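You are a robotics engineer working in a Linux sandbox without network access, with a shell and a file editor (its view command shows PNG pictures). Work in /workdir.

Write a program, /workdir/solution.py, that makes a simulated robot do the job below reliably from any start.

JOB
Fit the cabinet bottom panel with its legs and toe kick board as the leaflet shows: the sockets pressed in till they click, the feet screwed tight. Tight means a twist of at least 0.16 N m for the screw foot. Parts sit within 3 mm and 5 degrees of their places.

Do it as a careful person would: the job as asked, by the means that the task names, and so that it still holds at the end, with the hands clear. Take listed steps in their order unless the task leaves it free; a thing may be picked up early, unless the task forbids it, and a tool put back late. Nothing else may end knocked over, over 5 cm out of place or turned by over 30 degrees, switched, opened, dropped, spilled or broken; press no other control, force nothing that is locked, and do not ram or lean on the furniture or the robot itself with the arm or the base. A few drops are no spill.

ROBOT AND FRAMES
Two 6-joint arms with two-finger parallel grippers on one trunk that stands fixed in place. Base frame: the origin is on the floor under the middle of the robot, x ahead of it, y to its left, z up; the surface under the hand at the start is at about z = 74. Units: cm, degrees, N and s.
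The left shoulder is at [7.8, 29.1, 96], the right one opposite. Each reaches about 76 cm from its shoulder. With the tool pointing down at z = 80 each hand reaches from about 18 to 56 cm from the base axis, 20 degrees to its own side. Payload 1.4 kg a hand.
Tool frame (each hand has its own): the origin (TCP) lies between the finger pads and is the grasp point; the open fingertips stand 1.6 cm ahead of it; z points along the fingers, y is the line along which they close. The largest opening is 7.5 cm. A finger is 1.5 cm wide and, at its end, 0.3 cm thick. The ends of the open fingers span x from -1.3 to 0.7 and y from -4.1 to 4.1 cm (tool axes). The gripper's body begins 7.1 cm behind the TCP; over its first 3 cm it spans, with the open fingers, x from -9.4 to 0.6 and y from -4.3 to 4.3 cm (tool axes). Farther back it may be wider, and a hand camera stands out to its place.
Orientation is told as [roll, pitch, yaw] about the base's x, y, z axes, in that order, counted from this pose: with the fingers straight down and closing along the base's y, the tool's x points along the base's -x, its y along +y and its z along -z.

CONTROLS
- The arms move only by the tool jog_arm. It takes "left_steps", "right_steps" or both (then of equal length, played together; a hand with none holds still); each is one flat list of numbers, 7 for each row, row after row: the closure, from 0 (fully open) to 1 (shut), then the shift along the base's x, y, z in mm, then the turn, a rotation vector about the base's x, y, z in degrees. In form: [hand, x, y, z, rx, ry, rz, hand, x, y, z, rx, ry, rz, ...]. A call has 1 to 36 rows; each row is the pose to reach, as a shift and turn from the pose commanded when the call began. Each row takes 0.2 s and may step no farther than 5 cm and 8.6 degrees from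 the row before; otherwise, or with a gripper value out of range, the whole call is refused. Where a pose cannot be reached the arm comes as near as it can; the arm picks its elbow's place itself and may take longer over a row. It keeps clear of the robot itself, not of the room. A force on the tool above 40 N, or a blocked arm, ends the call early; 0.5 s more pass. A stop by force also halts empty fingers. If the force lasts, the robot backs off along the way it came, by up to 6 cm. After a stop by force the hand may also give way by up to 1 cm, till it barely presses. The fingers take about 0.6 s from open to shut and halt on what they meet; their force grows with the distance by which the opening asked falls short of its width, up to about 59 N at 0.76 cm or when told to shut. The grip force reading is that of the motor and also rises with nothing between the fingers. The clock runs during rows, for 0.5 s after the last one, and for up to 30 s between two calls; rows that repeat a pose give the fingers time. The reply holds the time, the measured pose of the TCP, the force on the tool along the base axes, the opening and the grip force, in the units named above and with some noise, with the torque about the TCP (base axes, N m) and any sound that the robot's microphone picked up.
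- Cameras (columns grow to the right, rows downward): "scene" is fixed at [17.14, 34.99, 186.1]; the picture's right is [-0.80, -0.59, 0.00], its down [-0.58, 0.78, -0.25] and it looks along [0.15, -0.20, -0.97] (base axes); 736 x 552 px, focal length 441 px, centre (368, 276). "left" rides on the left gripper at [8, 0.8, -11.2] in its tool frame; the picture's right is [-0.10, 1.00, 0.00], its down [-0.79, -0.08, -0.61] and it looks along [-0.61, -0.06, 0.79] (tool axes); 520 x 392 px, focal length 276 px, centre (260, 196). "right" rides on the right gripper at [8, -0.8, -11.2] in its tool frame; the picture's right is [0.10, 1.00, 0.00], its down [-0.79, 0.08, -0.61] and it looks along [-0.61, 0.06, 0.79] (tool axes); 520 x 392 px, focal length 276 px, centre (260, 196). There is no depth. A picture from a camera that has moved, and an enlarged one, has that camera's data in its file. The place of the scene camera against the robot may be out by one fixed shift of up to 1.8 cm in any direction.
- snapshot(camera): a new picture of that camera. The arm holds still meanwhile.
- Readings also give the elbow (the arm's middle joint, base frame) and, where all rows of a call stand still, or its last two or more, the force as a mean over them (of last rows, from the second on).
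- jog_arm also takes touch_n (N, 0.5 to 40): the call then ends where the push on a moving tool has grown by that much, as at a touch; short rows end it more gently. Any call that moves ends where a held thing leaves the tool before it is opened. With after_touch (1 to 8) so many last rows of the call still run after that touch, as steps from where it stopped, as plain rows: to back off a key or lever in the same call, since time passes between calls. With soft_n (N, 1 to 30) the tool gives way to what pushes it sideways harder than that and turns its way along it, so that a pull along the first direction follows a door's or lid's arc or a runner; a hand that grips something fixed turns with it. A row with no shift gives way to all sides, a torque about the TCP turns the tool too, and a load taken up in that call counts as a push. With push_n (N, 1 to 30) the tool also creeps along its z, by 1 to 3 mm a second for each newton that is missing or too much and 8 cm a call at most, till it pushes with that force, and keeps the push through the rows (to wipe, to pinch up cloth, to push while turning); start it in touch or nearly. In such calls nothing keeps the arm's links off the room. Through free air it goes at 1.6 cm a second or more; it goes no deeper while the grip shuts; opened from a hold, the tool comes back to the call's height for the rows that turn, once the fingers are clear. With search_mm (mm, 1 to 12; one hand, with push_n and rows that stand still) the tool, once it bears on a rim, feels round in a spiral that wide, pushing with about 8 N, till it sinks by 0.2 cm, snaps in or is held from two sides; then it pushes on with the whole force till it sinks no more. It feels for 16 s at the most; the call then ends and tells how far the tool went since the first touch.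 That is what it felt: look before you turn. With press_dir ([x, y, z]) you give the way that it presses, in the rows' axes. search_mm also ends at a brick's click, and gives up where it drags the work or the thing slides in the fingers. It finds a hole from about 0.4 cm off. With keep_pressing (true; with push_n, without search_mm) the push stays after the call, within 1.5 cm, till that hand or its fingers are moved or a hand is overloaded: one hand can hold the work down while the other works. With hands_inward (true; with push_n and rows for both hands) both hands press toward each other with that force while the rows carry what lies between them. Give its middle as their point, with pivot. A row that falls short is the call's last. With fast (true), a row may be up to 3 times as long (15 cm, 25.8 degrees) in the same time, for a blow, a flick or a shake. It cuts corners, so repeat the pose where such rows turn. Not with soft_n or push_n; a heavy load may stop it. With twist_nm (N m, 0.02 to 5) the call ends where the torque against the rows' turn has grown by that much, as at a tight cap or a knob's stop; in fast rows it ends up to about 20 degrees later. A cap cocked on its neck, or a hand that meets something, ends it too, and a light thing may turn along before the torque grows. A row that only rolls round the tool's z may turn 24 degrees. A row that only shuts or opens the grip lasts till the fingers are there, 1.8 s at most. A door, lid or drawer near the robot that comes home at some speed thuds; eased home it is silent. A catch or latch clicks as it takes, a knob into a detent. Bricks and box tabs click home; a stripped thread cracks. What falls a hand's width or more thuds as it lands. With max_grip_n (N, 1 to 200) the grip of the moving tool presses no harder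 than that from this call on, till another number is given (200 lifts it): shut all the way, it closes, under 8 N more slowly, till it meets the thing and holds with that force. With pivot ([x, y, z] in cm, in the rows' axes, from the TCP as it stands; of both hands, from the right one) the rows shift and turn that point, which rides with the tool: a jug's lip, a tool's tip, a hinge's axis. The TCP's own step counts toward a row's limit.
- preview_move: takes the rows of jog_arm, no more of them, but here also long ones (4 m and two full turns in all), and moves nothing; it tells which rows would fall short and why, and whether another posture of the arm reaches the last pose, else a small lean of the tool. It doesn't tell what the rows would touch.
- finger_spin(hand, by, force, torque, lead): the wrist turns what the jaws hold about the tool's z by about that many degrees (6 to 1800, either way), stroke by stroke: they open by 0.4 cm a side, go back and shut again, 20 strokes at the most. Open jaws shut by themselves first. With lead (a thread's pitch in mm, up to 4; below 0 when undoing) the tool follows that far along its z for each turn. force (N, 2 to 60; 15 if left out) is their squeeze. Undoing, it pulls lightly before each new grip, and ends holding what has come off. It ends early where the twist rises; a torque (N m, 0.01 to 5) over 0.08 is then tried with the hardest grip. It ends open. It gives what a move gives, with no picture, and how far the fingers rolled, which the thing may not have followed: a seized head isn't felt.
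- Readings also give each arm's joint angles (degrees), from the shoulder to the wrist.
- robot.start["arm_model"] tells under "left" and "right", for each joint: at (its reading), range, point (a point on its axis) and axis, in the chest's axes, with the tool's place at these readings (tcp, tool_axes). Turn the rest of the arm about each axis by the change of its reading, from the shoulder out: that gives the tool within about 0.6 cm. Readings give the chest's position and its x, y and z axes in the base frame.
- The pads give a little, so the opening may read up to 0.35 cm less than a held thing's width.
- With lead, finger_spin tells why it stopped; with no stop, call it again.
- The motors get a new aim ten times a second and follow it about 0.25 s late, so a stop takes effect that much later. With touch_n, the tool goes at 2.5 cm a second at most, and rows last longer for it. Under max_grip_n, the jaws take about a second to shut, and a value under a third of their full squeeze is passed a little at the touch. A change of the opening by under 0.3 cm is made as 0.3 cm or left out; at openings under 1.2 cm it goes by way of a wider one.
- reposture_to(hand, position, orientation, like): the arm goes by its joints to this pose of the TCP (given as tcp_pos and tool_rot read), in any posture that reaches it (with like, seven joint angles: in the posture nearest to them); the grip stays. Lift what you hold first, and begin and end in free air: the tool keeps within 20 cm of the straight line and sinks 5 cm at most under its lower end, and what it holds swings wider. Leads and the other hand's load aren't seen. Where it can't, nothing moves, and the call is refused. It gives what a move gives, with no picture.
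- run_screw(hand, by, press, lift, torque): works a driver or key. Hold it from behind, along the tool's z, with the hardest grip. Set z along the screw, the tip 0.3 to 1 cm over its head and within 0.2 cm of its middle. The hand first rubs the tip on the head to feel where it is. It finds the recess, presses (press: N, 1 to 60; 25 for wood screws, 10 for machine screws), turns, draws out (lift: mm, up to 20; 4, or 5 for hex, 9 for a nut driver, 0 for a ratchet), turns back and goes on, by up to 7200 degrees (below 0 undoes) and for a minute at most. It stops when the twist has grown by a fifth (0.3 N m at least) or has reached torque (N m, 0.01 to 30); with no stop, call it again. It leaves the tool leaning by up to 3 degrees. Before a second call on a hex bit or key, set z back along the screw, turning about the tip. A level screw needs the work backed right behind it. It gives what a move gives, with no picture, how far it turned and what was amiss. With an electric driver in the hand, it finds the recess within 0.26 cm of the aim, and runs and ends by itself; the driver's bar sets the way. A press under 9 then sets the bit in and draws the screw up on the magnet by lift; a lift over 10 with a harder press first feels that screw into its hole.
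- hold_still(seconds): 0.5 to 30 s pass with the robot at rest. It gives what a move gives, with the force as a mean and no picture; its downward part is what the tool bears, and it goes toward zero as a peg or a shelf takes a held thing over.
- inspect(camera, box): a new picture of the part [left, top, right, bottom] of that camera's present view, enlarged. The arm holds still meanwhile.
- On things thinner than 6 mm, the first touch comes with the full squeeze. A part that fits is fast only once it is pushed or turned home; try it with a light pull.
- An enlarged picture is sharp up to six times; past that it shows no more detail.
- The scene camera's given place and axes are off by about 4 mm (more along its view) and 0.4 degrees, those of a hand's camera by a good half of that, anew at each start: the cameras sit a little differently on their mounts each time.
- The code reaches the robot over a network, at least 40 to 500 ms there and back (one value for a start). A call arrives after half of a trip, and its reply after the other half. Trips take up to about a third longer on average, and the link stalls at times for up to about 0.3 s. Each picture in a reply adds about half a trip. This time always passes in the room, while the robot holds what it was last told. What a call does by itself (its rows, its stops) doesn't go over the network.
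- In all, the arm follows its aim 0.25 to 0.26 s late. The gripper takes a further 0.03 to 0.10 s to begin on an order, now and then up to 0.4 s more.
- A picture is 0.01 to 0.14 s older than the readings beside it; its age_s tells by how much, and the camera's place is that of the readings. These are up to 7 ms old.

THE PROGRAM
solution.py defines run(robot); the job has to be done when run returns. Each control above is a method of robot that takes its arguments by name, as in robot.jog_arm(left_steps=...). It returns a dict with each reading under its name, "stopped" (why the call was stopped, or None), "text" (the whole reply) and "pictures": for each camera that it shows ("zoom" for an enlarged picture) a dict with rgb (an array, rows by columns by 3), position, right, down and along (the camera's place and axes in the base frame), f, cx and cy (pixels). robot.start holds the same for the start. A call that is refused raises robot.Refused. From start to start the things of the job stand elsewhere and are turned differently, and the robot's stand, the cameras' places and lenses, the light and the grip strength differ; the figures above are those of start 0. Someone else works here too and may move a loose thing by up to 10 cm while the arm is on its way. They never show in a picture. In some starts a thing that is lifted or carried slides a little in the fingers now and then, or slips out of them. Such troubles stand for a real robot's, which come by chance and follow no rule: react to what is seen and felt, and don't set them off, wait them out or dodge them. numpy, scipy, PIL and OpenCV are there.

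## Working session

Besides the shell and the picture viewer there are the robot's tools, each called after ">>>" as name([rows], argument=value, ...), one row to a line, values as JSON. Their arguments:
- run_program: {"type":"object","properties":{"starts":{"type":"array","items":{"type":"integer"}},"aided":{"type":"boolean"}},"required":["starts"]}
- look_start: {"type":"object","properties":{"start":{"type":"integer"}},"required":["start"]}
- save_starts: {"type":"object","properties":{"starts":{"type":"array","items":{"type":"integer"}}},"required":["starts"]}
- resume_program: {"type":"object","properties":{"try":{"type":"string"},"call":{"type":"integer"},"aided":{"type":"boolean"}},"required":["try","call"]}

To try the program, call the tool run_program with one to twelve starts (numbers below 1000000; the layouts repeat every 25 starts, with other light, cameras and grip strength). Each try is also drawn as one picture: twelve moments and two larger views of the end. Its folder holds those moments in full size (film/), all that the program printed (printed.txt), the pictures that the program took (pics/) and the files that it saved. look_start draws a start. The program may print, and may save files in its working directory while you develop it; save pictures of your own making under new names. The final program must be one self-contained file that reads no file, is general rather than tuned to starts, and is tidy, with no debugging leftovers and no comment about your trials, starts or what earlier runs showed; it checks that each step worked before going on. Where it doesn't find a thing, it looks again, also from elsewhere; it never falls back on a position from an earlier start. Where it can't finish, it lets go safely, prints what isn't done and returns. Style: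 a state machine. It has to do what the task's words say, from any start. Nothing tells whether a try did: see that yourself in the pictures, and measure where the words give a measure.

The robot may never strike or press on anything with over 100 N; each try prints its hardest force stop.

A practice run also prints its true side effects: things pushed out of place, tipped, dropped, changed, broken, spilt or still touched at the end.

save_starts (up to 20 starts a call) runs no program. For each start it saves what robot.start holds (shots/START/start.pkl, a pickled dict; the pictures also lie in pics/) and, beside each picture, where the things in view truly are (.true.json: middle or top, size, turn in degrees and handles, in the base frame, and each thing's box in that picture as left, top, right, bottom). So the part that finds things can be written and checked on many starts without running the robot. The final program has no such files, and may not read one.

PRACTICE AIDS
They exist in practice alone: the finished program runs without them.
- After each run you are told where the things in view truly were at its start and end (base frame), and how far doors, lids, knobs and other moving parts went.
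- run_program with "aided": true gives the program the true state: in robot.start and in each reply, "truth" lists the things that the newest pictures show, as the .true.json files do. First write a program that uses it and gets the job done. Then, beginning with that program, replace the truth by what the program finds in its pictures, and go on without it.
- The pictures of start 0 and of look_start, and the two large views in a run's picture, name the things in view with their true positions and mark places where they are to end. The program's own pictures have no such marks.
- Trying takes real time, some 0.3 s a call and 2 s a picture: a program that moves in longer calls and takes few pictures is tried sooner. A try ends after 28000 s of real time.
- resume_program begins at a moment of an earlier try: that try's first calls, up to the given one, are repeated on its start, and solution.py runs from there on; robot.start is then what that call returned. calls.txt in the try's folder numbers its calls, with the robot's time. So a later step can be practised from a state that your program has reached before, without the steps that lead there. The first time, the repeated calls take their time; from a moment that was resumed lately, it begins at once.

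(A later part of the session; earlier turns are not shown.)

```bash
cd /workdir && ls -la . src dev tmp | head -120 && cat tmp/o1.txt | tail -20 && cat tmp/o2.txt | tail -20 && wc -l src/*.py
```

```text
.:
total 96
drwxr-xr-x 10 agent agent  4096 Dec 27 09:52 .
drwxr-xr-x 22 root  root   4096 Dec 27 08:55 ..
drwxr-xr-x  2 agent agent  4096 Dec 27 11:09 __pycache__
drwxr-xr-x  2 agent agent  4096 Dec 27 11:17 dev
drwxr-xr-x  2 agent agent  4096 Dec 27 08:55 pics
drwxr-xr-x 48 agent agent  4096 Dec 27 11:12 runs
drwxr-xr-x 22 agent agent  4096 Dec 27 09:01 shots
-rw-r--r--  1 agent agent 56915 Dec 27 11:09 solution.py
drwxr-xr-x  2 agent agent  4096 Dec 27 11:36 src
drwxr-xr-x  3 agent agent  4096 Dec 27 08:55 start0
drwxr-xr-x  3 agent agent  4096 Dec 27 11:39 tmp

dev:
total 132
drwxr-xr-x  2 agent agent 4096 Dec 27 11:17 .
drwxr-xr-x 10 agent agent 4096 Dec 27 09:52 ..
-rw-r--r--  1 agent agent 5628 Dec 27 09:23 base0.py
-rw-r--r--  1 agent agent 3441 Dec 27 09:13 cal1.py
-rw-r--r--  1 agent agent 1987 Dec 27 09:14 cal2.py
-rw-r--r--  1 agent agent  644 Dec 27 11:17 data.py
-rw-r--r--  1 agent agent 1954 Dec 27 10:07 dbg.py
-rw-r--r--  1 agent agent 3459 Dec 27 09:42 dims.py
-rw-r--r--  1 agent agent 1159 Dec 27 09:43 dims2.py
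-rw-r--r--  1 agent agent 1749 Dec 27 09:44 dims3.py
-rw-r--r--  1 agent agent  889 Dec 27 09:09 e1.py
-rw-r--r--  1 agent agent 1614 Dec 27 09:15 e2.py
-rw-r--r--  1 agent agent 1872 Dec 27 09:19 e3.py
-rw-r--r--  1 agent agent 1165 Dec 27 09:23 e4.py
-rw-r--r--  1 agent agent  718 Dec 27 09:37 e5.py
-rw-r--r--  1 agent agent  962 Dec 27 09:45 fing.py
-rw-r--r--  1 agent agent  692 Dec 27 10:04 fr.py
-rw-r--r--  1 agent agent  553 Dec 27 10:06 fr2.py
-rw-r--r--  1 agent agent  164 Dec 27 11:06 guard.py
-rw-r--r--  1 agent agent  829 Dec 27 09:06 kin0.py
-rw-r--r--  1 agent agent 1586 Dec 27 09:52 lib.py
-rw-r--r--  1 agent agent 1572 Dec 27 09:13 m_panel.py
-rwxr-xr-x  1 agent agent  116 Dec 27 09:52 mk.sh
-rw-r--r--  1 agent agent  800 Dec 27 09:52 t1.py
-rw-r--r--  1 agent agent  442 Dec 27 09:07 t_ik.py
-rw-r--r--  1 agent agent 6372 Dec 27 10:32 x0.py
-rw-r--r--  1 agent agent 2514 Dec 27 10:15 x1.py
-rw-r--r--  1 agent agent 1255 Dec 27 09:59 x2.py
-rw-r--r--  1 agent agent 2461 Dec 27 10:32 x3.py
-rw-r--r--  1 agent agent  707 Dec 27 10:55 x4.py
-rw-r--r--  1 agent agent 2698 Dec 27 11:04 x5.py

src:
total 96
drwxr-xr-x  2 agent agent  4096 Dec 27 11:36 .
drwxr-xr-x 10 agent agent  4096 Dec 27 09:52 ..
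-rw-r--r--  1 agent agent   481 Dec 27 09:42 00_head.py
-rw-r--r--  1 agent agent  2060 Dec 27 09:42 10_geometry.py
-rw-r--r--  1 agent agent  4708 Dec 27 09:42 20_shapes.py
-rw-r--r--  1 agent agent  5917 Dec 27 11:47 25_parts.py
-rw-r--r--  1 agent agent 10358 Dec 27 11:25 30_vision.py
-rw-r--r--  1 agent agent 11376 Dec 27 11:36 40_arm.py
-rw-r--r--  1 agent agent 13431 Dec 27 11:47 50_plan.py
-rw-r--r--  1 agent agent  7463 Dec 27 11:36 60_survey.py
-rw-r--r--  1 agent agent 16003 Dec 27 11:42 65_world.py

tmp:
total 5956
drwxr-xr-x  3 agent agent    4096 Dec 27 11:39 .
drwxr-xr-x 10 agent agent    4096 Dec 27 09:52 ..
-rw-r--r--  1 agent agent  394658 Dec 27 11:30 a.jpg
-rw-r--r--  1 agent agent  489010 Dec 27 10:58 b.jpg
-rw-r--r--  1 agent agent  256214 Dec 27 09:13 cal1.pkl
-rw-r--r--  1 agent agent     339 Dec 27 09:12 crop.py
-rw-r--r--  1 agent agent     541 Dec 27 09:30 grid.py
-rw-r--r--  1 agent agent     668 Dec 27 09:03 lst.py
-rw-r--r--  1 agent agent   22626 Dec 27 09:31 lst.txt
-rw-r--r--  1 agent agent 2410596 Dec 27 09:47 m1.png
-rw-r--r--  1 agent agent 2436289 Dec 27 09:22 m2.png
-rw-r--r--  1 agent agent     794 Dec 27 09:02 mont.py
-rw-r--r--  1 agent agent    1392 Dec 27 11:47 o1.txt
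-rw-r--r--  1 agent agent    1389 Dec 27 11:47 o2.txt
-rw-r--r--  1 agent agent     698 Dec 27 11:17 p1.py
-rw-r--r--  1 agent agent    1474 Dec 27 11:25 p2.py
-rw-r--r--  1 agent agent     400 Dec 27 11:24 p3.py
-rw-r--r--  1 agent agent    2050 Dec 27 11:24 p4.py
-rw-r--r--  1 agent agent    1727 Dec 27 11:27 p5.py
-rw-r--r--  1 agent agent    4837 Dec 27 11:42 plan1.py
-rw-r--r--  1 agent agent    1507 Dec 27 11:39 plan2.py
drwxr-xr-x  2 agent agent    4096 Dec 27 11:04 src_v1
-rw-r--r--  1 agent agent     415 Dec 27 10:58 v1.py
-rw-r--r--  1 agent agent     305 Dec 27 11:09 v2.py
       5 0 9 1.3 want 2.5 ends 1.6 1.3 None 264 287
       0 0 11 0.8 want 2.5 ends 1.8 1.3 SOCKET 208 287
       0 0 12 0.6 want 2.5 ends 2.8 1.3 SLAB 276 287
Traceback (most recent call last):
  File "/workdir/tmp/plan1.py", line 72, in <module>
    try: simulate(i)
         ~~~~~~~~^^^
  File "/workdir/tmp/plan1.py", line 63, in simulate
    p,m=r; do(p,m)
           ~~^^^^^
  File "/workdir/tmp/plan1.py", line 48, in do
    go(a,shifted(m.target@m.grip,((kind.rise if m.final else LIFT))*UP),w.obstacles(p),apply(inv(m.grip),kind.shape.points[::8]))
    ~~^^^^^^^^^^^^^^^^^^^^^^^^^^^^^^^^^^^^^^^^^^^^^^^^^^^^^^^^^^^^^^^^^^^^^^^^^^^^^^^^^^^^^^^^^^^^^^^^^^^^^^^^^^^^^^^^^^^^^^^^^^^
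  File "/workdir/tmp/plan1.py", line 42, in go
    route(a,tool,obs,load); a.joints=a.aim=a.joints_at(tool)
    ~~~~~^^^^^^^^^^^^^^^^^
  File "src/50_plan.py", line 224, in route
    print('      ', lift, fold, k, '%.1f want %.1f ends %.1f %.1f' % (gaps[k], wanted[k], gaps[0], gaps[-1]), min(g)[1], np.argmin(clearance(points[k][:, None], radii[:, None], obstacles.supports + obstacles.others)), len(radii))
                                                                                                              ~~~^^^
TypeError: '<' not supported between instances of 'NoneType' and 'str'
       0 0 20 -0.2 want 2.5 ends 2.7 1.3 SOCKET 189 287
       5 0 4 -0.1 want 2.5 ends 2.7 1.3 LEAFLET 214 287
       9 0 4 1.0 want 2.5 ends 2.7 1.3 LEAFLET 196 287
Traceback (most recent call last):
  File "/workdir/tmp/plan1.py", line 72, in <module>
    try: simulate(i)
         ~~~~~~~~^^^
  File "/workdir/tmp/plan1.py", line 63, in simulate
    p,m=r; do(p,m)
           ~~^^^^^
  File "/workdir/tmp/plan1.py", line 47, in do
    go(a,backed_off(p.frame@m.grip),w.obstacles()); a.joints=a.joints_at(shifted(p.frame@m.grip,LIFT*UP)); a.width=m.hold.width; a.open_to(0)
    ~~^^^^^^^^^^^^^^^^^^^^^^^^^^^^^^^^^^^^^^^^^^^^
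  File "/workdir/tmp/plan1.py", line 42, in go
    route(a,tool,obs,load); a.joints=a.aim=a.joints_at(tool)
    ~~~~~^^^^^^^^^^^^^^^^^
  File "src/50_plan.py", line 224, in route
    print('      ', lift, fold, k, '%.1f want %.1f ends %.1f %.1f' % (gaps[k], wanted[k], gaps[0], gaps[-1]), min(g)[1], np.argmin(clearance(points[k][:, None], radii[:, None], obstacles.supports + obstacles.others)), len(radii))
                                                                                                              ~~~^^^
TypeError: '<' not supported between instances of 'NoneType' and 'str'
   17 src/00_head.py
   76 src/10_geometry.py
   94 src/20_shapes.py
   78 src/25_parts.py
  184 src/30_vision.py
  226 src/40_arm.py
  240 src/50_plan.py
  136 src/60_survey.py
  266 src/65_world.py
 1317 total
```

```bash
cd /workdir && cat src/00_head.py src/10_geometry.py src/20_shapes.py src/25_parts.py
```

```text
"""Fits the cabinet bottom panel with its sockets, legs, clips, feet and toe kick board.

Units: cm, degrees, N.  Poses are 4 x 4 matrices in the base frame.
"""
import itertools
from collections import namedtuple

import cv2
import numpy as np
from scipy.ndimage import map_coordinates
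from scipy.optimize import least_squares
from scipy.spatial import ConvexHull
from scipy.spatial.transform import Rotation

TABLE_Z = 74.0
PANEL_Z = TABLE_Z + 1.8
UP = np.array([0.0, 0.0, 1.0])


# ---------------------------------------------------------------- geometry

def rot(vector):
    """Rotation matrices from rotation vectors."""
    vector = np.asarray(vector, float)
    return Rotation.from_rotvec(vector.reshape(-1, 3), degrees=True).as_matrix().reshape(vector.shape + (3,))


def rot_about(axis, angle):
    return rot(np.asarray(angle, float)[..., None] * np.eye(3)['xyz'.index(axis)])


def rotvec(matrix):
    return Rotation.from_matrix(matrix).as_rotvec(degrees=True)


def pose(place=(0, 0, 0), axes=np.eye(3)):
    place, axes = np.asarray(place, float), np.asarray(axes, float)
    out = np.zeros(np.broadcast_shapes(place.shape[:-1], axes.shape[:-2]) + (4, 4))
    out[..., :3, :3], out[..., :3, 3], out[..., 3, 3] = axes, place, 1
    return out


def turn(axis, angle):
    return pose(axes=rot_about(axis, angle))


def inv(frame):
    return np.linalg.inv(frame)


def apply(frame, points):
    """Points of a frame (or of each of several frames) in the outer frame."""
    points = np.asarray(points, float)
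    if frame.ndim == 2:
        return points @ frame[:3, :3].T + frame[:3, 3]
    return points @ frame[..., :3, :3].swapaxes(-1, -2) + frame[..., None, :3, 3]


def shifted(frame, shift):
    return pose(shift) @ frame


def nudged(frame, step):
    """A pose shifted by step[:3] and turned about its own origin by step[3:]."""
    return pose(frame[:3, 3] + step[:3], rot(step[3:]) @ frame[:3, :3])


def step_between(start, end):
    return np.r_[end[:3, 3] - start[:3, 3], rotvec(end[:3, :3] @ start[:3, :3].T)]


def unit(vector):
    return vector / (np.linalg.norm(vector, axis=-1, keepdims=True) + 1e-12)


def norm(vector):
    return np.linalg.norm(vector, axis=-1)


def yaw_of(frame):
    return np.degrees(np.arctan2(frame[1, 0], frame[0, 0]))


def lean_of(frame):
    return np.degrees(np.arccos(np.clip(frame[2, 2], -1, 1)))


def wrapped(angle, period=360):
    return (angle + period / 2) % period - period / 2


def ramp(value, zero, one):
    return np.clip((value - zero) / (one - zero), 0, 1)


# ---------------------------------------------------------------- shapes

def circle(radius, x=0.0, y=0.0, sides=32):
    angle = (np.arange(sides) + 0.5) * 2 * np.pi / sides
    return np.c_[np.cos(angle), np.sin(angle)] * radius / np.cos(np.pi / sides) ** 0.5 + [x, y]


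def rectangle(length, width, x=0.0, y=0.0, corner=0.0):
    signs = np.array([[1, 1], [-1, 1], [-1, -1], [1, -1]])
    middles = signs * [length / 2 - corner, width / 2 - corner] + [x, y]
    return np.repeat(middles, 5, 0) + circle(corner, sides=20) if corner else middles


class Solid:
    """A convex outline drawn out from z = low to high, maybe tapered or with holes."""

    def __init__(self, outline, low, high, top=None, holes=()):
        top = outline if top is None else top
        self.low = np.c_[outline, np.full(len(outline), low)]
        self.high = np.c_[top, np.full(len(top), high)]
        self.corners = np.r_[self.low, self.high]
        self.sides = unit(np.cross(np.roll(self.low, -1, 0) - self.low, self.high - self.low))
        self.normals = np.r_[self.sides, [UP, -UP]]
        self.offsets = np.r_[(self.sides * self.low).sum(1), high, -low]
        self.holes = holes

    def edges(self):
        """Start, end and the normals of the two faces of every edge."""
        ups = np.tile(UP, (len(self.low), 1))
        yield self.low, np.roll(self.low, -1, 0), -ups, self.sides
        yield self.high, np.roll(self.high, -1, 0), ups, self.sides
        yield self.low, self.high, np.roll(self.sides, 1, 0), self.sides
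        for hole in self.holes:
            ups = np.tile(UP, (len(hole.low), 1))
            for rim, face, own in ((hole.high, ups, self.high), (hole.low, -ups, self.low)):
                if abs(rim[0, 2] - own[0, 2]) < 1e-3:
                    yield rim, np.roll(rim, -1, 0), face, -hole.sides

    def span(self, eye, rays):
        """Where rays from the eye enter and leave the solid."""
        slope = rays @ self.normals.T
        at = (self.offsets - self.normals @ eye) / np.where(abs(slope) < 1e-9, 1e-9, slope)
        return np.where(slope < 0, at, 0).max(1), np.where(slope >= 0, at, 1e6).min(1)

    def thickness(self, eye, rays, reach):
        """How much material the rays pass within their reach."""
        enter, leave = self.span(eye, rays)
        leave = np.minimum(leave, reach)
        total = np.maximum(leave - enter, 0)
        for hole in self.holes:
            start, end = hole.span(eye, rays)
            total -= np.maximum(np.minimum(end, leave) - np.maximum(start, enter), 0)
        return total


class Shape:
    """Solids of one colour, with sample points along their edges."""

    def __init__(self, colour, solids, spacing=0.25):
        self.colour, self.solids = colour, solids
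        self.corners = np.concatenate([solid.corners for solid in solids])
        self.middle = (self.corners.min(0) + self.corners.max(0)) / 2
        self.size = np.ptp(self.corners, axis=0)
        start, end, first, second = map(np.concatenate, zip(*(e for solid in solids for e in solid.edges())))
        count = np.maximum(np.round(norm(end - start) / spacing), 1).astype(int)
        edge = np.repeat(np.arange(len(count)), count)
        share = np.concatenate([(np.arange(n) + 0.5) / n for n in count])
        self.points = start[edge] + share[:, None] * (end - start)[edge]
        self.tangents = unit(end - start)[edge]
        self.first, self.second = first[edge], second[edge]
        self.creased = (self.first * self.second).sum(1) < 0.6

    def blocks(self, eye, points, reach):
        rays = unit(points - eye)
        return sum(solid.thickness(eye, rays, reach) for solid in self.solids) > 0.008

    def seen_from(self, eye):
        """Visible edge points, their outward directions, and which of them lie on the outline."""
        rays = unit(self.points - eye)
        first, second = (self.first * rays).sum(1) < 0, (self.second * rays).sum(1) < 0
        keep = np.flatnonzero((first != second) | (first & second & self.creased))
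        keep = keep[~self.blocks(eye, self.points[keep], norm(self.points[keep] - eye) - 0.03)]
        points = self.points[keep]
        outward = unit(np.cross(self.tangents[keep], rays[keep]))
        outward *= np.sign((outward * (self.first + self.second)[keep]).sum(1))[:, None]
        return points, outward, ~self.blocks(eye, points + 0.1 * outward, 1e6)

    def resting(self, axes, place):
        """The pose with these axes, its middle over place and its lowest point at place's height."""
        frame = pose(axes=axes)
        corners = apply(frame, self.corners)
        return shifted(frame, np.asarray(place) - np.r_[apply(frame, self.middle)[:2], corners[:, 2].min()])


FRONT_X, REAR_X, LEG_Y, PEG_X, EYE_X, PIN_Y = -4.8, 7.0, 10.5, 1.8, 3.5, 1.9
STATIONS = [(x, y) for x in (REAR_X, FRONT_X) for y in (LEG_Y, -LEG_Y)]

PANEL = Shape('white', [Solid(rectangle(22, 30), -0.01, 0, holes=[
    Solid(outline, -0.01, 0) for outline in [np.array([[-9.42, 0], [-6.85, -1.8], [-6.85, 1.8]])]
    + [circle(0.54, x, y + peg, 12) for x, y in STATIONS for peg in (-PEG_X, PEG_X)]])], 0.6)
SOCKET = Shape('black', [Solid(rectangle(5.6, 4.4, corner=0.8), 1.0, 1.8),
                         Solid(circle(1.95), 1.8, 3.6, holes=[Solid(rectangle(1.9, 1.9), 1.9, 3.6)])]
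               + [Solid(circle(0.5, x, sides=16), 0.1, 1.0) for x in (-PEG_X, PEG_X)])
LEG = Shape('black', [Solid(rectangle(1.5, 1.5), 0, 0.15, rectangle(1.78, 1.78)), Solid(rectangle(1.78, 1.78), 0.15, 1.6),
                      Solid(circle(1.5), 1.6, 7.6, holes=[Solid(circle(0.92, sides=24), 5.0, 7.6)])])
CLIP = Shape('orange', [Solid(circle(2.0), 0, 1.6, holes=[Solid(circle(1.55), 0, 1.6)]),
                        Solid(circle(0.9, EYE_X, sides=24), 0, 1.6, holes=[Solid(circle(0.45, EYE_X, sides=16), 0, 1.6)]),
                        Solid(rectangle(0.8, 0.8, 2.3), 0, 1.6)])
FOOT = Shape('grey', [Solid(circle(0.87, sides=16), 0, 1.85), Solid(circle(2.35), 1.85, 3.17),
                      Solid(circle(2.35), 3.17, 3.3, circle(2.2))])
BOARD = Shape('brown', [Solid(rectangle(30, 1.2), 0, 9.6)], 0.6)


def fingertips(width):
    """The ends of both fingers in the tool frame."""
    return Shape('black', [Solid(rectangle(3.7, 0.95, -1.25, side * (width / 2 + 0.475)), -2.0, 1.5,
                                 rectangle(1.1, 0.3, 0.05, side * (width / 2 + 0.15))) for side in (1, -1)])


def gripper_body(width):
    """The roots of the fingers and the rails in the tool frame."""
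    roots = [Solid(rectangle(10, 2.5, -4.4, side * (width / 2 + 1.25)), -5.1, -2.0,
                   rectangle(3.8, 1.0, -1.3, side * (width / 2 + 0.5))) for side in (1, -1)]
    return Shape('black', roots + [Solid(rectangle(10, width + 5, -4.4), -6.8, -5.1),
                                   Solid(rectangle(10, 8.8, -4.4), -11, -6.3)], 5)


SOCKET_HOLDER = Shape('pink', [Solid(rectangle(15, 16.5), 0, 1.8, holes=[
    Solid(circle(0.55, x, y + peg, 12), 0.8, 1.8) for x in (-4, 4) for y in (-4.25, 4.25) for peg in (-PEG_X, PEG_X)])], 0.6)
LEG_HOLDER = Shape('pink', [Solid(rectangle(29, 15), 0, 1.8, holes=[
    Solid(outline, 0.2, 1.8) for y in (-4, 4) for outline in (
        circle(0.95, -11.7, y, 16), circle(0.95, -3.9, y, 16), rectangle(1.9, 1.9, 3.6, y), rectangle(1.9, 1.9, 10.6, y))])], 0.6)
BOARD_HOLDER = Shape('wood', [Solid(rectangle(14, 6), 0, 0.6)] + [
    Solid(rectangle(2.3, 2.3, x, y), 0.6, 2.4) for x in (-5.85, 5.85) for y in (-1.85, 1.85)], 0.6)
BRACKETS = Shape('black', [Solid(rectangle(1.5, 2.1, x, 1.65), 4.3, 5.4) for x in (-LEG_Y, LEG_Y)])
PINS = Shape('white', [Solid(circle(0.4, x, PIN_Y, 12), 2.8, 4.3) for x in (-LEG_Y, LEG_Y)])
SLAB = Shape('white', [Solid(rectangle(22.2, 30, -0.1), -1.8, 0)], 5)
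LEAFLET = Shape('white', [Solid(rectangle(0.3, 42), 0, 29.7)], 1)
STAND = Shape('black', [Solid(rectangle(24.4, 86, 4), 80, 89.5), Solid(circle(4, -2, sides=8), 89.5, 190)]
              + [Solid(circle(5.5, 6, y, 8), 89.5, 100) for y in (-30, 30)], 20)
UNSEEN = Shape('white', [Solid(rectangle(200, 200, 70), -2, 9), Solid(rectangle(100, 200, 71), 0, 26)], 50)

# A way to hold a part: the width between the pads, the point of the pads that lies on its axis, how high that is
# at the least, how low the fingertips may reach, what it costs, the headings that fit (None: any), where along
# the part's x, and how much wider the fingers open for it.
Hold = namedtuple('Hold', 'width pad height floor cost headings along play', defaults=(None, 0, 1.8))
DEEP_PAD, MID_PAD, TIP_PAD, VERY_TIPS, PAST_TIPS = (-1.0, -1.0), (-0.5, 0.1), (-0.15, 0.9), (0, 1.35), (0, 1.95)
# A kind of thing: how many there are, the turn after which it looks the same, the leans at which it can rest,
# what shows of it in a holder and how deep it sinks there, how high over its seat it arrives, its holds,
# and those that are only for tight spots.
Kind = namedtuple('Kind', 'name shape count period leans sunk depth rise holds spare_holds',
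                  defaults=([('x', 0)], None, 0, 0, [], []))
SOCKETS = Kind('socket', SOCKET, 4, 180, [('x', 0), ('x', 30), ('x', 98), ('y', 115), ('x', 180)],
               Shape('black', SOCKET.solids[:2]), 1.0, 2.2,
               [Hold(3.9, TIP_PAD, 2.6, 2.0, 0), Hold(4.4, TIP_PAD, 1.4, -9, 1.5, (0, 180))],
               [Hold(3.9, TIP_PAD, 3.0, 2.0, 1), Hold(3.9, VERY_TIPS, 3.1, 2.0, 5)])
LEGS = Kind('leg', LEG, 4, 0, [('x', 0), ('x', 90), ('x', 180)], Shape('black', LEG.solids[2:]), 1.6, 2.8,
            [Hold(3.0, MID_PAD, 4.4, 0, 0), Hold(3.0, MID_PAD, 6.0, 0, 0.4),
             Hold(3.0, TIP_PAD, 4.2, 0, 0.6), Hold(3.0, TIP_PAD, 6.2, 0, 0.9)],
            [Hold(3.0, TIP_PAD, 2.5, 0, 2), Hold(3.0, TIP_PAD, 6.9, 0, 2), Hold(3.0, PAST_TIPS, 4.5, 0, 2)])
CLIPS = Kind('clip', CLIP, 2, 360, [('x', 0), ('x', 90)], None, 0, 7.2, [Hold(4.0, TIP_PAD, 0.8, 0.2, 0)],
             [Hold(1.8, TIP_PAD, 0.8, 0.2, 4, along=EYE_X)])
FEET = Kind('foot', FOOT, 4, 0, [('x', 0), ('x', 52), ('x', 90), ('x', 180)], Shape('grey', FOOT.solids[1:]), 1.6, 2.8,
            [Hold(4.7, MID_PAD, 2.55, -9, 0), Hold(4.7, TIP_PAD, 2.55, 1.8, 0.2)],
            [Hold(4.7, TIP_PAD, 2.9, -9, 1), Hold(4.7, VERY_TIPS, 2.9, -9, 5)])
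BOARDS = Kind('board', BOARD, 1, 180, rise=3.0,
              holds=[Hold(1.2, DEEP_PAD, 8.4, 0, abs(along) / 2, (0, 180), along) for along in (0, -2.5, 2.5)],
              spare_holds=[Hold(1.2, DEEP_PAD, 8.4, 0, 4, (0, 180), along) for along in (-6, 6)])
HOLDERS = [Kind('leg holder', LEG_HOLDER, 1, 180), Kind('socket holder', SOCKET_HOLDER, 1, 180)]
ASSEMBLY = Shape('black', [Solid(circle(2.4, x, y, 12), 0, 10.4) for x, y in STATIONS], 5)
```

```bash
cd /workdir && cat src/30_vision.py src/40_arm.py
```

```text
# ---------------------------------------------------------------- pictures

Fit = namedtuple('Fit', 'frame information support cover score')


class View:
    """One picture, the pose of its camera, and the colour that white has in it."""

    def __init__(self, picture, white=None, correction=np.eye(4)):
        axes = np.array([picture['right'], picture['down'], picture['along']], float).T
        self.frame = correction @ pose(picture['position'], Rotation.from_matrix(axes).as_matrix())
        self.focal, self.centre = picture['f'], np.array([picture['cx'], picture['cy']], float)
        self.rgb = np.asarray(picture['rgb'], np.float32)
        self.white = white
        self.hidden = np.zeros(self.rgb.shape[:2], np.uint8)
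        self._colours = {}

    @property
    def eye(self):
        return self.frame[:3, 3]

    def project(self, points):
        local = (np.asarray(points, float) - self.eye) @ self.frame[:3, :3]
        return self.centre + self.focal * local[..., :2] / np.maximum(local[..., 2:], 0.5)

    def lift(self, pixels, height):
        """Where the rays through these pixels pass a height."""
        flat = (np.asarray(pixels, float) - self.centre) / self.focal
        rays = flat @ self.frame[:3, :2].T + self.frame[:3, 2]
        return self.eye + rays * (height - self.eye[2]) / np.minimum(rays[..., 2:], -1e-3)

    def pixels_per_cm(self, point):
        return self.focal / max((point - self.eye) @ self.frame[:3, 2], 1.0)

    def shows(self, points, border=0):
        pixels = self.project(points)
        return ((pixels > border) & (pixels < np.array(self.hidden.shape[::-1]) - border)).all(-1)

    def box(self, point, span):
        """The part of the picture about span (cm) high round a point."""
        size = np.array(self.hidden.shape[::-1])
        half = size / 2 * np.clip(span * self.pixels_per_cm(point) / size[1], 1 / 6, 1)
        middle = np.clip(self.project(point), half, size - half)
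        return [int(round(edge)) for edge in np.r_[middle - half, middle + half]]

    def colour(self, name):
        """For each pixel, how much it looks like the named material."""
        if name not in self._colours:
            smooth = (cv2.GaussianBlur(self.rgb, (0, 0), 0.8) + 3) / (self.white + 3)
            red, green, blue = np.log(smooth).transpose(2, 0, 1)
            self._colours[name] = COLOURS[name](smooth.mean(-1), red - green, blue - green).astype(np.float32)
        return self._colours[name]

    def polygon(self, points, origin=(0, 0)):
        return cv2.convexHull(np.clip((self.project(points) - origin - 0.5) * 16, -1e6, 1e6).astype(np.int32))

    def paint(self, mask, shape, frame, origin=(0, 0)):
        """Marks what the shape covers in a mask whose corner lies at origin."""
        for solid in shape.solids:
            layer = cv2.fillConvexPoly(np.zeros_like(mask), self.polygon(apply(frame, solid.corners), origin), 1, shift=4)
            for hole in solid.holes:
                if hole.low[0, 2] <= solid.low[0, 2]:
                    near, far = (cv2.fillConvexPoly(np.zeros_like(mask), self.polygon(apply(frame, rim), origin), 1, shift=4)
                                 for rim in (hole.high, hole.low))
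                    layer[near & far > 0] = 0
            mask |= layer
        return mask

    def mask(self, things, grow=2):
        """The pixels that the robot or one of these (shape, pose) pairs hides."""
        mask = np.zeros_like(self.hidden)
        for shape, frame in things:
            if self.shows(apply(frame, shape.corners), -100).any():
                self.paint(mask, shape, frame)
        return cv2.dilate(mask, np.ones((2 * grow + 1,) * 2, np.uint8)) | self.hidden


COLOURS = {
    'white': lambda light, red, blue: ramp(light, 0.42, 0.6) * ramp(blue, -0.22, -0.12) * ramp(red, 0.2, 0.12),
    'black': lambda light, red, blue: ramp(light, 0.42, 0.3) * ramp(red - blue - 0.5 * ramp(light, 0.3, 0.08), 0.42, 0.22),
    'orange': lambda light, red, blue: ramp(red - blue + 0.8 * light, 1.08, 1.4) * ramp(red, 0.22, 0.32),
    'grey': lambda light, red, blue: ramp(red - blue, 0.3, 0.1) * ramp(light, 0.12, 0.22) * ramp(light, 0.85, 0.72),
    'brown': lambda light, red, blue: ramp(red + 0.6 * blue, 0.04, 0.1) * ramp(light, 0.58, 0.47) * ramp(red, 0.13, 0.2) * ramp(blue, -0.8, -0.6),
    'wood': lambda light, red, blue: ramp(blue, -0.13, -0.21) * ramp(light, 0.25, 0.35),
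    'pink': lambda light, red, blue: ramp(red + 0.6 * blue, 0.025, 0.06) * ramp(light, 0.42, 0.52) * ramp(red, 0.4, 0.3),
}


def sample(image, pixels):
    return map_coordinates(image, [pixels[..., 1] - 0.5, pixels[..., 0] - 0.5], order=1, mode='nearest')


def template(view, shape, frame):
    """The pixels that a shape covers, those in a band round it, and the corner of both."""
    band = max(2, round(0.25 * view.pixels_per_cm(apply(frame, shape.middle))))
    pixels = np.clip(view.project(apply(frame, shape.corners)), -400, 1100)
    origin = np.floor(pixels.min(0)).astype(int) - band - 1
    size = np.ceil(pixels.max(0)).astype(int) + band + 1 - origin
    inside = view.paint(np.zeros(size[::-1], np.uint8), shape, frame, origin)
    around = cv2.dilate(inside, cv2.getStructuringElement(cv2.MORPH_ELLIPSE, (2 * band + 1,) * 2)) - inside
    return inside.astype(np.float32), around.astype(np.float32), origin


def match(view, shape, frame, reach, hidden):
    """Slides a shape's outline over the picture, up to reach (cm) each way: best score and shift in pixels."""
    inside, around, origin = template(view, shape, frame)
    reach = int(reach * view.pixels_per_cm(apply(frame, shape.middle)))
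    size = tuple(int(n) + 2 * reach for n in inside.shape[::-1])
    cut = np.float32([[1, 0, reach - origin[0]], [0, 1, reach - origin[1]]])
    free = cv2.warpAffine((1 - hidden).astype(np.float32), cut, size, flags=cv2.INTER_NEAREST)
    colour = cv2.warpAffine(view.colour(shape.colour), cut, size, flags=cv2.INTER_NEAREST) * free
    inner, outer = (cv2.matchTemplate(colour, kernel, cv2.TM_CCORR)
                    / (0.9 * cv2.matchTemplate(free, kernel, cv2.TM_CCORR) + 0.1 * kernel.sum() + 1e-6)
                    for kernel in (inside, around))
    _, best, _, at = cv2.minMaxLoc(inner - 0.8 * outer)
    return best, np.array(at) - reach


def slid(view, shape, frame, shift):
    """The pose, moved at its height so that its picture moves by shift."""
    middle = apply(frame, shape.middle)
    return shifted(frame, view.lift(view.project(middle) + shift, middle[2]) - middle)


def find_edges(view, shape, frame, reach, hidden):
    """Pairs the shape's visible edge points with the steps in the picture near them."""
    points, outward, outline = shape.seen_from(apply(inv(frame), view.eye))
    pixels = view.project(apply(frame, points))
    normals = unit(view.project(apply(frame, points + 0.01 * outward)) - pixels)
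    usable = view.shows(apply(frame, points), 3) & (sample(hidden, pixels) == 0)
    cover = usable[outline].mean() if outline.any() else 0.0
    points, outline, pixels, normals = points[usable], outline[usable], pixels[usable], normals[usable]
    steps = np.arange(-reach - 2, reach + 2.1, 0.5)
    line = pixels[:, None] + steps[:, None] * normals[:, None]
    along = 0.7 * normals[:, None, ::-1] * [1, -1]
    profile = np.stack([sample(view.rgb[..., c], line + along) + sample(view.rgb[..., c], line - along)
                        for c in range(3)], -1) / 2
    slope = norm(profile[:, 5:-3] - profile[:, 3:-5]) / view.white.mean()
    own = sample(view.colour(shape.colour), line)
    before, after = own[:, :-8], own[:, 8:]
    fitting = np.where(outline[:, None], np.clip(before - after, 0, 1) + 0.15 * before, before * after)
    peak = (slope >= np.roll(slope, 1, 1)) & (slope >= np.roll(slope, -1, 1))
    peak[:, [0, -1]] = False
    merit = np.sqrt(slope) * fitting * peak * np.exp(-0.5 * (steps[4:-4] / reach) ** 2) * (sample(hidden, line[:, 4:-4]) == 0)
    row, best = np.arange(len(points)), np.clip(merit.argmax(1), 1, merit.shape[1] - 2)
    left, mid, right = (slope[row, best + k] for k in (-1, 0, 1))
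    offset = steps[4:-4][best] + 0.5 * np.clip(0.5 * (left - right) / (left - 2 * mid + right - 1e-9), -1, 1)
    weight = ramp(mid, 0.015, 0.15) * ramp(fitting[row, best], 0.05, 0.4) * (merit[row, best] > 0)
    return points, pixels + offset[:, None] * normals, normals, weight, outline, cover


def fit(view, shape, frame, spread, hidden=None, reach=0.5, axes=np.eye(3), expected=None):
    """Moves a pose till the shape's edges lie on those of the picture.

    spread: how far the pose may lie from the expected one, along and about the given axes.
    """
    hidden = view.hidden if hidden is None else hidden
    centred = pose(shape.middle)
    expected = (frame if expected is None else expected) @ centred
    both = np.kron(np.eye(2), axes)
    prior = both @ np.diag(1 / np.square(spread)) @ both.T
    scale = view.pixels_per_cm(apply(frame, shape.middle))
    reaches = np.round(np.geomspace(max(reach * scale, 3), 2, 5 if reach * scale > 5 else 3))
    for pixels in reaches:
        points, found, normals, strength, outline, cover = find_edges(view, shape, frame, pixels, hidden)
        if strength.sum() < 6:
            return Fit(frame, np.zeros((6, 6)), 0.0, cover, 0.0)
        tolerance = 0.22 * pixels
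        for _ in range(4):
            world, middle = apply(frame, points), frame @ centred
            at = view.project(world)
            miss = ((found - at) * normals).sum(1)
            local = np.c_[normals * view.focal, -(normals * (at - view.centre)).sum(1)]
            pull = local @ view.frame[:3, :3].T / ((world - view.eye) @ view.frame[:3, 2])[:, None]
            slopes = np.c_[pull, np.radians(np.cross(world - middle[:3, 3], pull))]
            weight = strength / (1 + (miss / tolerance) ** 2) / tolerance ** 2 * min(1, 60 / strength.sum())
            information = slopes.T @ (slopes * weight[:, None])
            step = np.linalg.solve(information + prior, slopes.T @ (weight * miss) - prior @ step_between(expected, middle))
            frame = nudged(middle, step) @ inv(centred)
    good = (abs(miss) < max(0.8, 0.06 * scale)) & (strength > 0.3)
    support = good[outline].mean() if outline.any() else 0.0
    return Fit(frame, information, support, cover, match(view, shape, frame, 0, hidden)[0])


# ---------------------------------------------------------------- the arms

FINGERS_DOWN = np.diag([-1.0, 1.0, -1.0])
JOINT_LOW = np.array([-148, -88, 18, -88, 2, -118.0])
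JOINT_HIGH = np.array([173, 118, 175, 88, 178, 118.0])
JOINT_POINTS = np.array([[0, 0, 0], [2, 0, 0], [2, 0, 26.4], [26.5, 0, 32.4], [26.5, 0, 25], [26.5, 0, 25]])
STIFFNESS = np.radians([80, 80, 80, 10, 10, 10])        # N m per degree
DEAD_BAND = 0.28                                        # degrees that friction holds a joint off its aim
FULL_OPENING = 7.5
# What the readings miss: joint offsets, give of the links (degrees per N m), place of the base, camera mount.
ERROR_MEAN = np.r_[np.zeros(6), 0.07, 0.07, 0.07, 0.55, 0.7, 0.6, np.zeros(12)]
ERROR_SPREAD = np.r_[[2.0] * 6, 0.01, 0.1, 0.1, 0.3, 0.3, 0.01, [1.5] * 3, 0.2, 0.2, 0.6, [0.04] * 3, [0.25] * 3]


class Setback(Exception):
    """A step did not go as planned."""


def tool_axes(heading, tilt=0):
    """Fingers down, then swung out by tilt toward the heading."""
    return rot_about('z', heading) @ rot_about('y', -np.asarray(tilt)) @ FINGERS_DOWN


def shoulder(side):
    return np.array([6.0, 30.0 * side, 96.0])


def joints_for(side, tools):
    """The six joint angles that bring the tool to each pose; out of reach the elbow is straight."""
    wrist = (tools @ [-4.4, 0, -16.63, 1])[..., :3] - shoulder(side)
    ahead, fingers = unit(wrist * [1, 1, 0]), tools[..., :3, 2]
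    across = np.cross(UP, ahead)
    pitch = np.arctan2((fingers * ahead).sum(-1), fingers[..., 2]) % (2 * np.pi)
    out, up = (wrist * ahead).sum(-1) - 2 - 7.4 * np.sin(pitch), wrist[..., 2] - 7.4 * np.cos(pitch)
    upper, fore, reach = 26.4, np.hypot(24.5, 6), np.hypot(out, up)
    raised = np.arccos(np.clip((upper ** 2 + reach ** 2 - fore ** 2) / (2 * upper * reach), -1, 1))
    bent = np.arccos(np.clip((upper ** 2 + fore ** 2 - reach ** 2) / (2 * upper * fore), -1, 1))
    lift, elbow = np.pi / 2 - np.arctan2(up, out) - raised, np.pi - bent + np.arctan2(6, 24.5)
    hinge = np.cross(np.sin(pitch)[..., None] * ahead + np.cos(pitch)[..., None] * UP, across)
    back = -tools[..., :3, 0]
    roll = np.arctan2(-(np.cross(hinge, back) * fingers).sum(-1), (hinge * back).sum(-1))
    swing = np.arcsin(np.clip((fingers * across).sum(-1), -1, 1))
    return np.degrees(np.stack([-side * np.arctan2(wrist[..., 1], wrist[..., 0]), lift, elbow,
                                pitch - lift - elbow, np.pi / 2 + side * swing, side * roll], -1))


def joint_margin(joints):
    return np.minimum(joints - JOINT_LOW, JOINT_HIGH - joints).min(-1)


def linkage(side, joints):
    """The tool's pose, and a point and the direction of each joint's axis."""
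    axes = np.array([[0, 0, -side], [0, 1, 0], [0, 1, 0], [0, 1, 0], [side, 0, 0], [0, 0, side]], float)
    frame, points, directions = pose(shoulder(side)), [], []
    for point, axis, turned in zip(JOINT_POINTS, axes, rot(axes * (joints - [0, 0, 90, 90, 90, 0])[:, None])):
        points.append(apply(frame, point))
        directions.append(frame[:3, :3] @ axis)
        frame = frame @ pose(point - turned @ point, turned)
    return frame @ pose([22.1, 0, 8.37], FINGERS_DOWN), np.array(points), np.array(directions)


def jacobian(side, joints, point):
    """Joint torques (N m) for each unit of force (N) at a point and of torque."""
    _, points, directions = linkage(side, joints)
    return np.c_[np.cross(directions, point - points) / 100, directions]


def weight_torques(side, joints):
    tool, points, directions = linkage(side, joints)
    links = [((points[1] + points[2]) / 2, 1.2, 1), ((points[2] + points[3]) / 2, 0.9, 2),
             (points[4], 0.4, 3), (apply(tool, [-4, 0, -10]), 0.7, 5)]
    return sum((np.cross(middle - points, -0.0981 * mass * UP) * directions).sum(1) * (np.arange(6) <= last)
               for middle, mass, last in links)


def true_tool(side, joints, errors, load=0.0):
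    """Where the tool really is at these joint readings, while the joints bear down with load (N m)."""
    bent = joints + errors[:6] + errors[6:12] * (weight_torques(side, joints) - load)
    return nudged(np.eye(4), errors[12:18]) @ linkage(side, bent)[0]


class Arm:
    """One arm with its gripper and camera: knows its true pose and moves it."""

    def __init__(self, robot, name):
        self.robot, self.name, self.side = robot, name, 1 if name == 'left' else -1
        self.errors, self.mount, self.white = ERROR_MEAN.copy(), np.eye(4), None
        self.closure, self.parked, self.aim_known, self.heard = 0.0, False, False, ''
        self.take(robot.start)
        self.aim = self.joints

    def take(self, reply):
        axes = Rotation.from_euler('xyz', reply[self.name + '_tool_rot'], degrees=True).as_matrix() @ FINGERS_DOWN
        self.reading = pose(reply[self.name + '_tcp_pos'], axes)
        self.joints = joints_for(self.side, self.reading)
        self.width, self.twist = reply[self.name + '_grip_width'], reply[self.name + '_wrist_torque'][2]
        self.heard += str(reply.get('heard') or '')
        if reply.get('stopped'):
            self.aim, self.aim_known = self.joints, False

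    @property
    def load(self):
        """The torques with which the joints press on something, beyond their friction."""
        lag = self.aim - self.joints
        return STIFFNESS * (lag - np.clip(lag, -DEAD_BAND, DEAD_BAND))

    @property
    def tool(self):
        return true_tool(self.side, self.joints, self.errors, self.load)

    @property
    def lagging(self):
        lag = step_between(self.reading, linkage(self.side, self.aim)[0])
        return norm(lag[:3]) > 1.3 or norm(lag[3:]) > 3

    def pressing(self):
        """The force with which the tool presses down."""
        slopes = jacobian(self.side, self.joints, self.reading[:3, 3])
        return -np.linalg.lstsq(slopes[:, :3], self.load, rcond=None)[0][2]

    def joints_near(self, tools):
        """The joint readings for tool poses, but for the give of the links."""
        return joints_for(self.side, inv(nudged(np.eye(4), self.errors[12:18])) @ tools) - self.errors[:6]

    def joints_at(self, tool):
        """The joint readings at which the tool really has this pose."""
        joints = self.joints_near(tool)
        return joints - self.errors[6:12] * weight_torques(self.side, joints)

    def aim_for(self, tool, force, point):
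        """The joint aims at which the tool has this pose while it presses with a force at a point."""
        joints = self.joints_at(tool)
        torques = jacobian(self.side, joints + self.errors[:6], point)[:, :3] @ force
        return joints + torques * (1 / STIFFNESS + self.errors[6:12])

    def play(self, aims, **options):
        """Runs through joint aims, a row each; returns why it was stopped, if it was."""
        self.parked = False
        poses = [linkage(self.side, aim)[0] for aim in [self.aim, *aims]]
        widest, done = 25 if options.get('fast') else 8.5, 0
        while done < len(aims):
            rows = [np.zeros(6)]
            for tool in poses[done + 1:done + 37]:
                row = step_between(poses[done], tool)
                if len(rows) > 1 and (norm(row[3:]) > 170 or norm(row[3:] - rows[-1][3:]) > widest):
                    break
                rows.append(row)
            steps = [float(x) for row in rows[1:] for x in (self.closure, *10 * row[:3], *row[3:])]
            reply = self.robot.jog_arm(**{self.name + '_steps': steps}, **options)
            done += len(rows) - 1
            self.aim = aims[done - 1]
            self.take(reply)
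            if reply['stopped']:
                return reply['stopped']
        return None

    def paced(self, path, shift, swing):
        """Rows of at most this shift and swing along a path of joint aims from the present one, eased at both ends."""
        path = np.array([self.aim, *path])
        fine = np.concatenate([np.linspace(a, b, int(abs(b - a).max() / 4) + 2)[1:] for a, b in zip(path, path[1:])])
        fine = np.r_[path[:1], fine]
        poses = [linkage(self.side, joints)[0] for joints in fine]
        steps = np.array([step_between(a, b) for a, b in zip(poses, poses[1:])])
        length = np.r_[0, np.cumsum(np.maximum(norm(steps[:, :3]) / shift, norm(steps[:, 3:]) / swing) + 1e-6)]
        for count in itertools.count(1):
            row = np.arange(count)
            strides = np.minimum(1, np.minimum(1.8 * (row + 1), 0.3 * (count - row) ** 2) / shift)
            if strides.sum() >= length[-1]:
                marks = np.cumsum(strides) / strides.sum() * length[-1]
                return list(np.stack([np.interp(marks, length, column) for column in fine.T], -1))

    def follow(self, path, shift=4.0, swing=7.5):
        """Moves through free air along joint readings, the last of them landed with friction allowed for."""
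        before = path[max(len(path) - 3, 0)] if len(path) > 1 else self.joints
        last = path[-1] + np.clip(path[-1] - before, -0.6 * DEAD_BAND, 0.6 * DEAD_BAND)
        stopped = self.play(self.paced([*path[:-1], last], shift, swing), **({'fast': True} if swing > 8 else {}))
        if stopped:
            raise Setback(f'the {self.name} arm was stopped: {stopped}')

    def line(self, *tools):
        """Moves the tool along straight lines."""
        path = []
        for start, end in zip([self.tool, *tools], tools):
            step = step_between(start, end)
            count = int(max(norm(step[:3]) / 2, norm(step[3:]) / 10)) + 1
            path += [self.joints_at(nudged(start, step * (k + 1) / count)) for k in range(count)]
        self.follow(path, 2.0)

    def reposture(self, joints):
        """Goes straight to these joint readings, which also makes the aim known again."""
        tool = linkage(self.side, joints)[0]
        angles = Rotation.from_matrix(tool[:3, :3] @ FINGERS_DOWN).as_euler('xyz', degrees=True)
        reply = self.robot.reposture_to(hand=self.name, position=tool[:3, 3].tolist(), orientation=angles.tolist(),
                                        like=np.insert(joints, 2, 0).tolist())
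        self.aim, self.aim_known = joints, True
        self.take(reply)

    @property
    def parking(self):
        return pose([8, 55 * self.side, 100], tool_axes(85 * self.side))

    def open_to(self, width):
        """Sets the opening for the next move."""
        self.closure = float(np.clip(1 - width / FULL_OPENING, 0, 1))

    def work_fingers(self, width):
        self.open_to(width)
        self.play([self.aim] * 2)

    def view_of(self, picture):
        """A picture of the hand's camera with its true pose, and the gripper marked as hiding things."""
        tool = self.tool
        view = View(picture, self.white, tool @ nudged(np.eye(4), self.errors[18:]) @ self.mount @ inv(self.reading))
        grow = int(0.2 * view.pixels_per_cm(tool[:3, 3]))
        view.hidden = (view.mask([(fingertips(self.width), tool)], grow // 2 + 1)
                       | view.mask([(gripper_body(self.width), tool)], grow * 2))
        return view

    def look(self):
        return self.view_of(self.robot.snapshot(camera=self.name)['pictures'][self.name])

    def zoom(self, view, point, span):
        """An enlarged picture about span (cm) high round a point of the present view."""
        return self.view_of(self.robot.inspect(camera=self.name, box=view.box(point, span))['pictures']['zoom'])
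```

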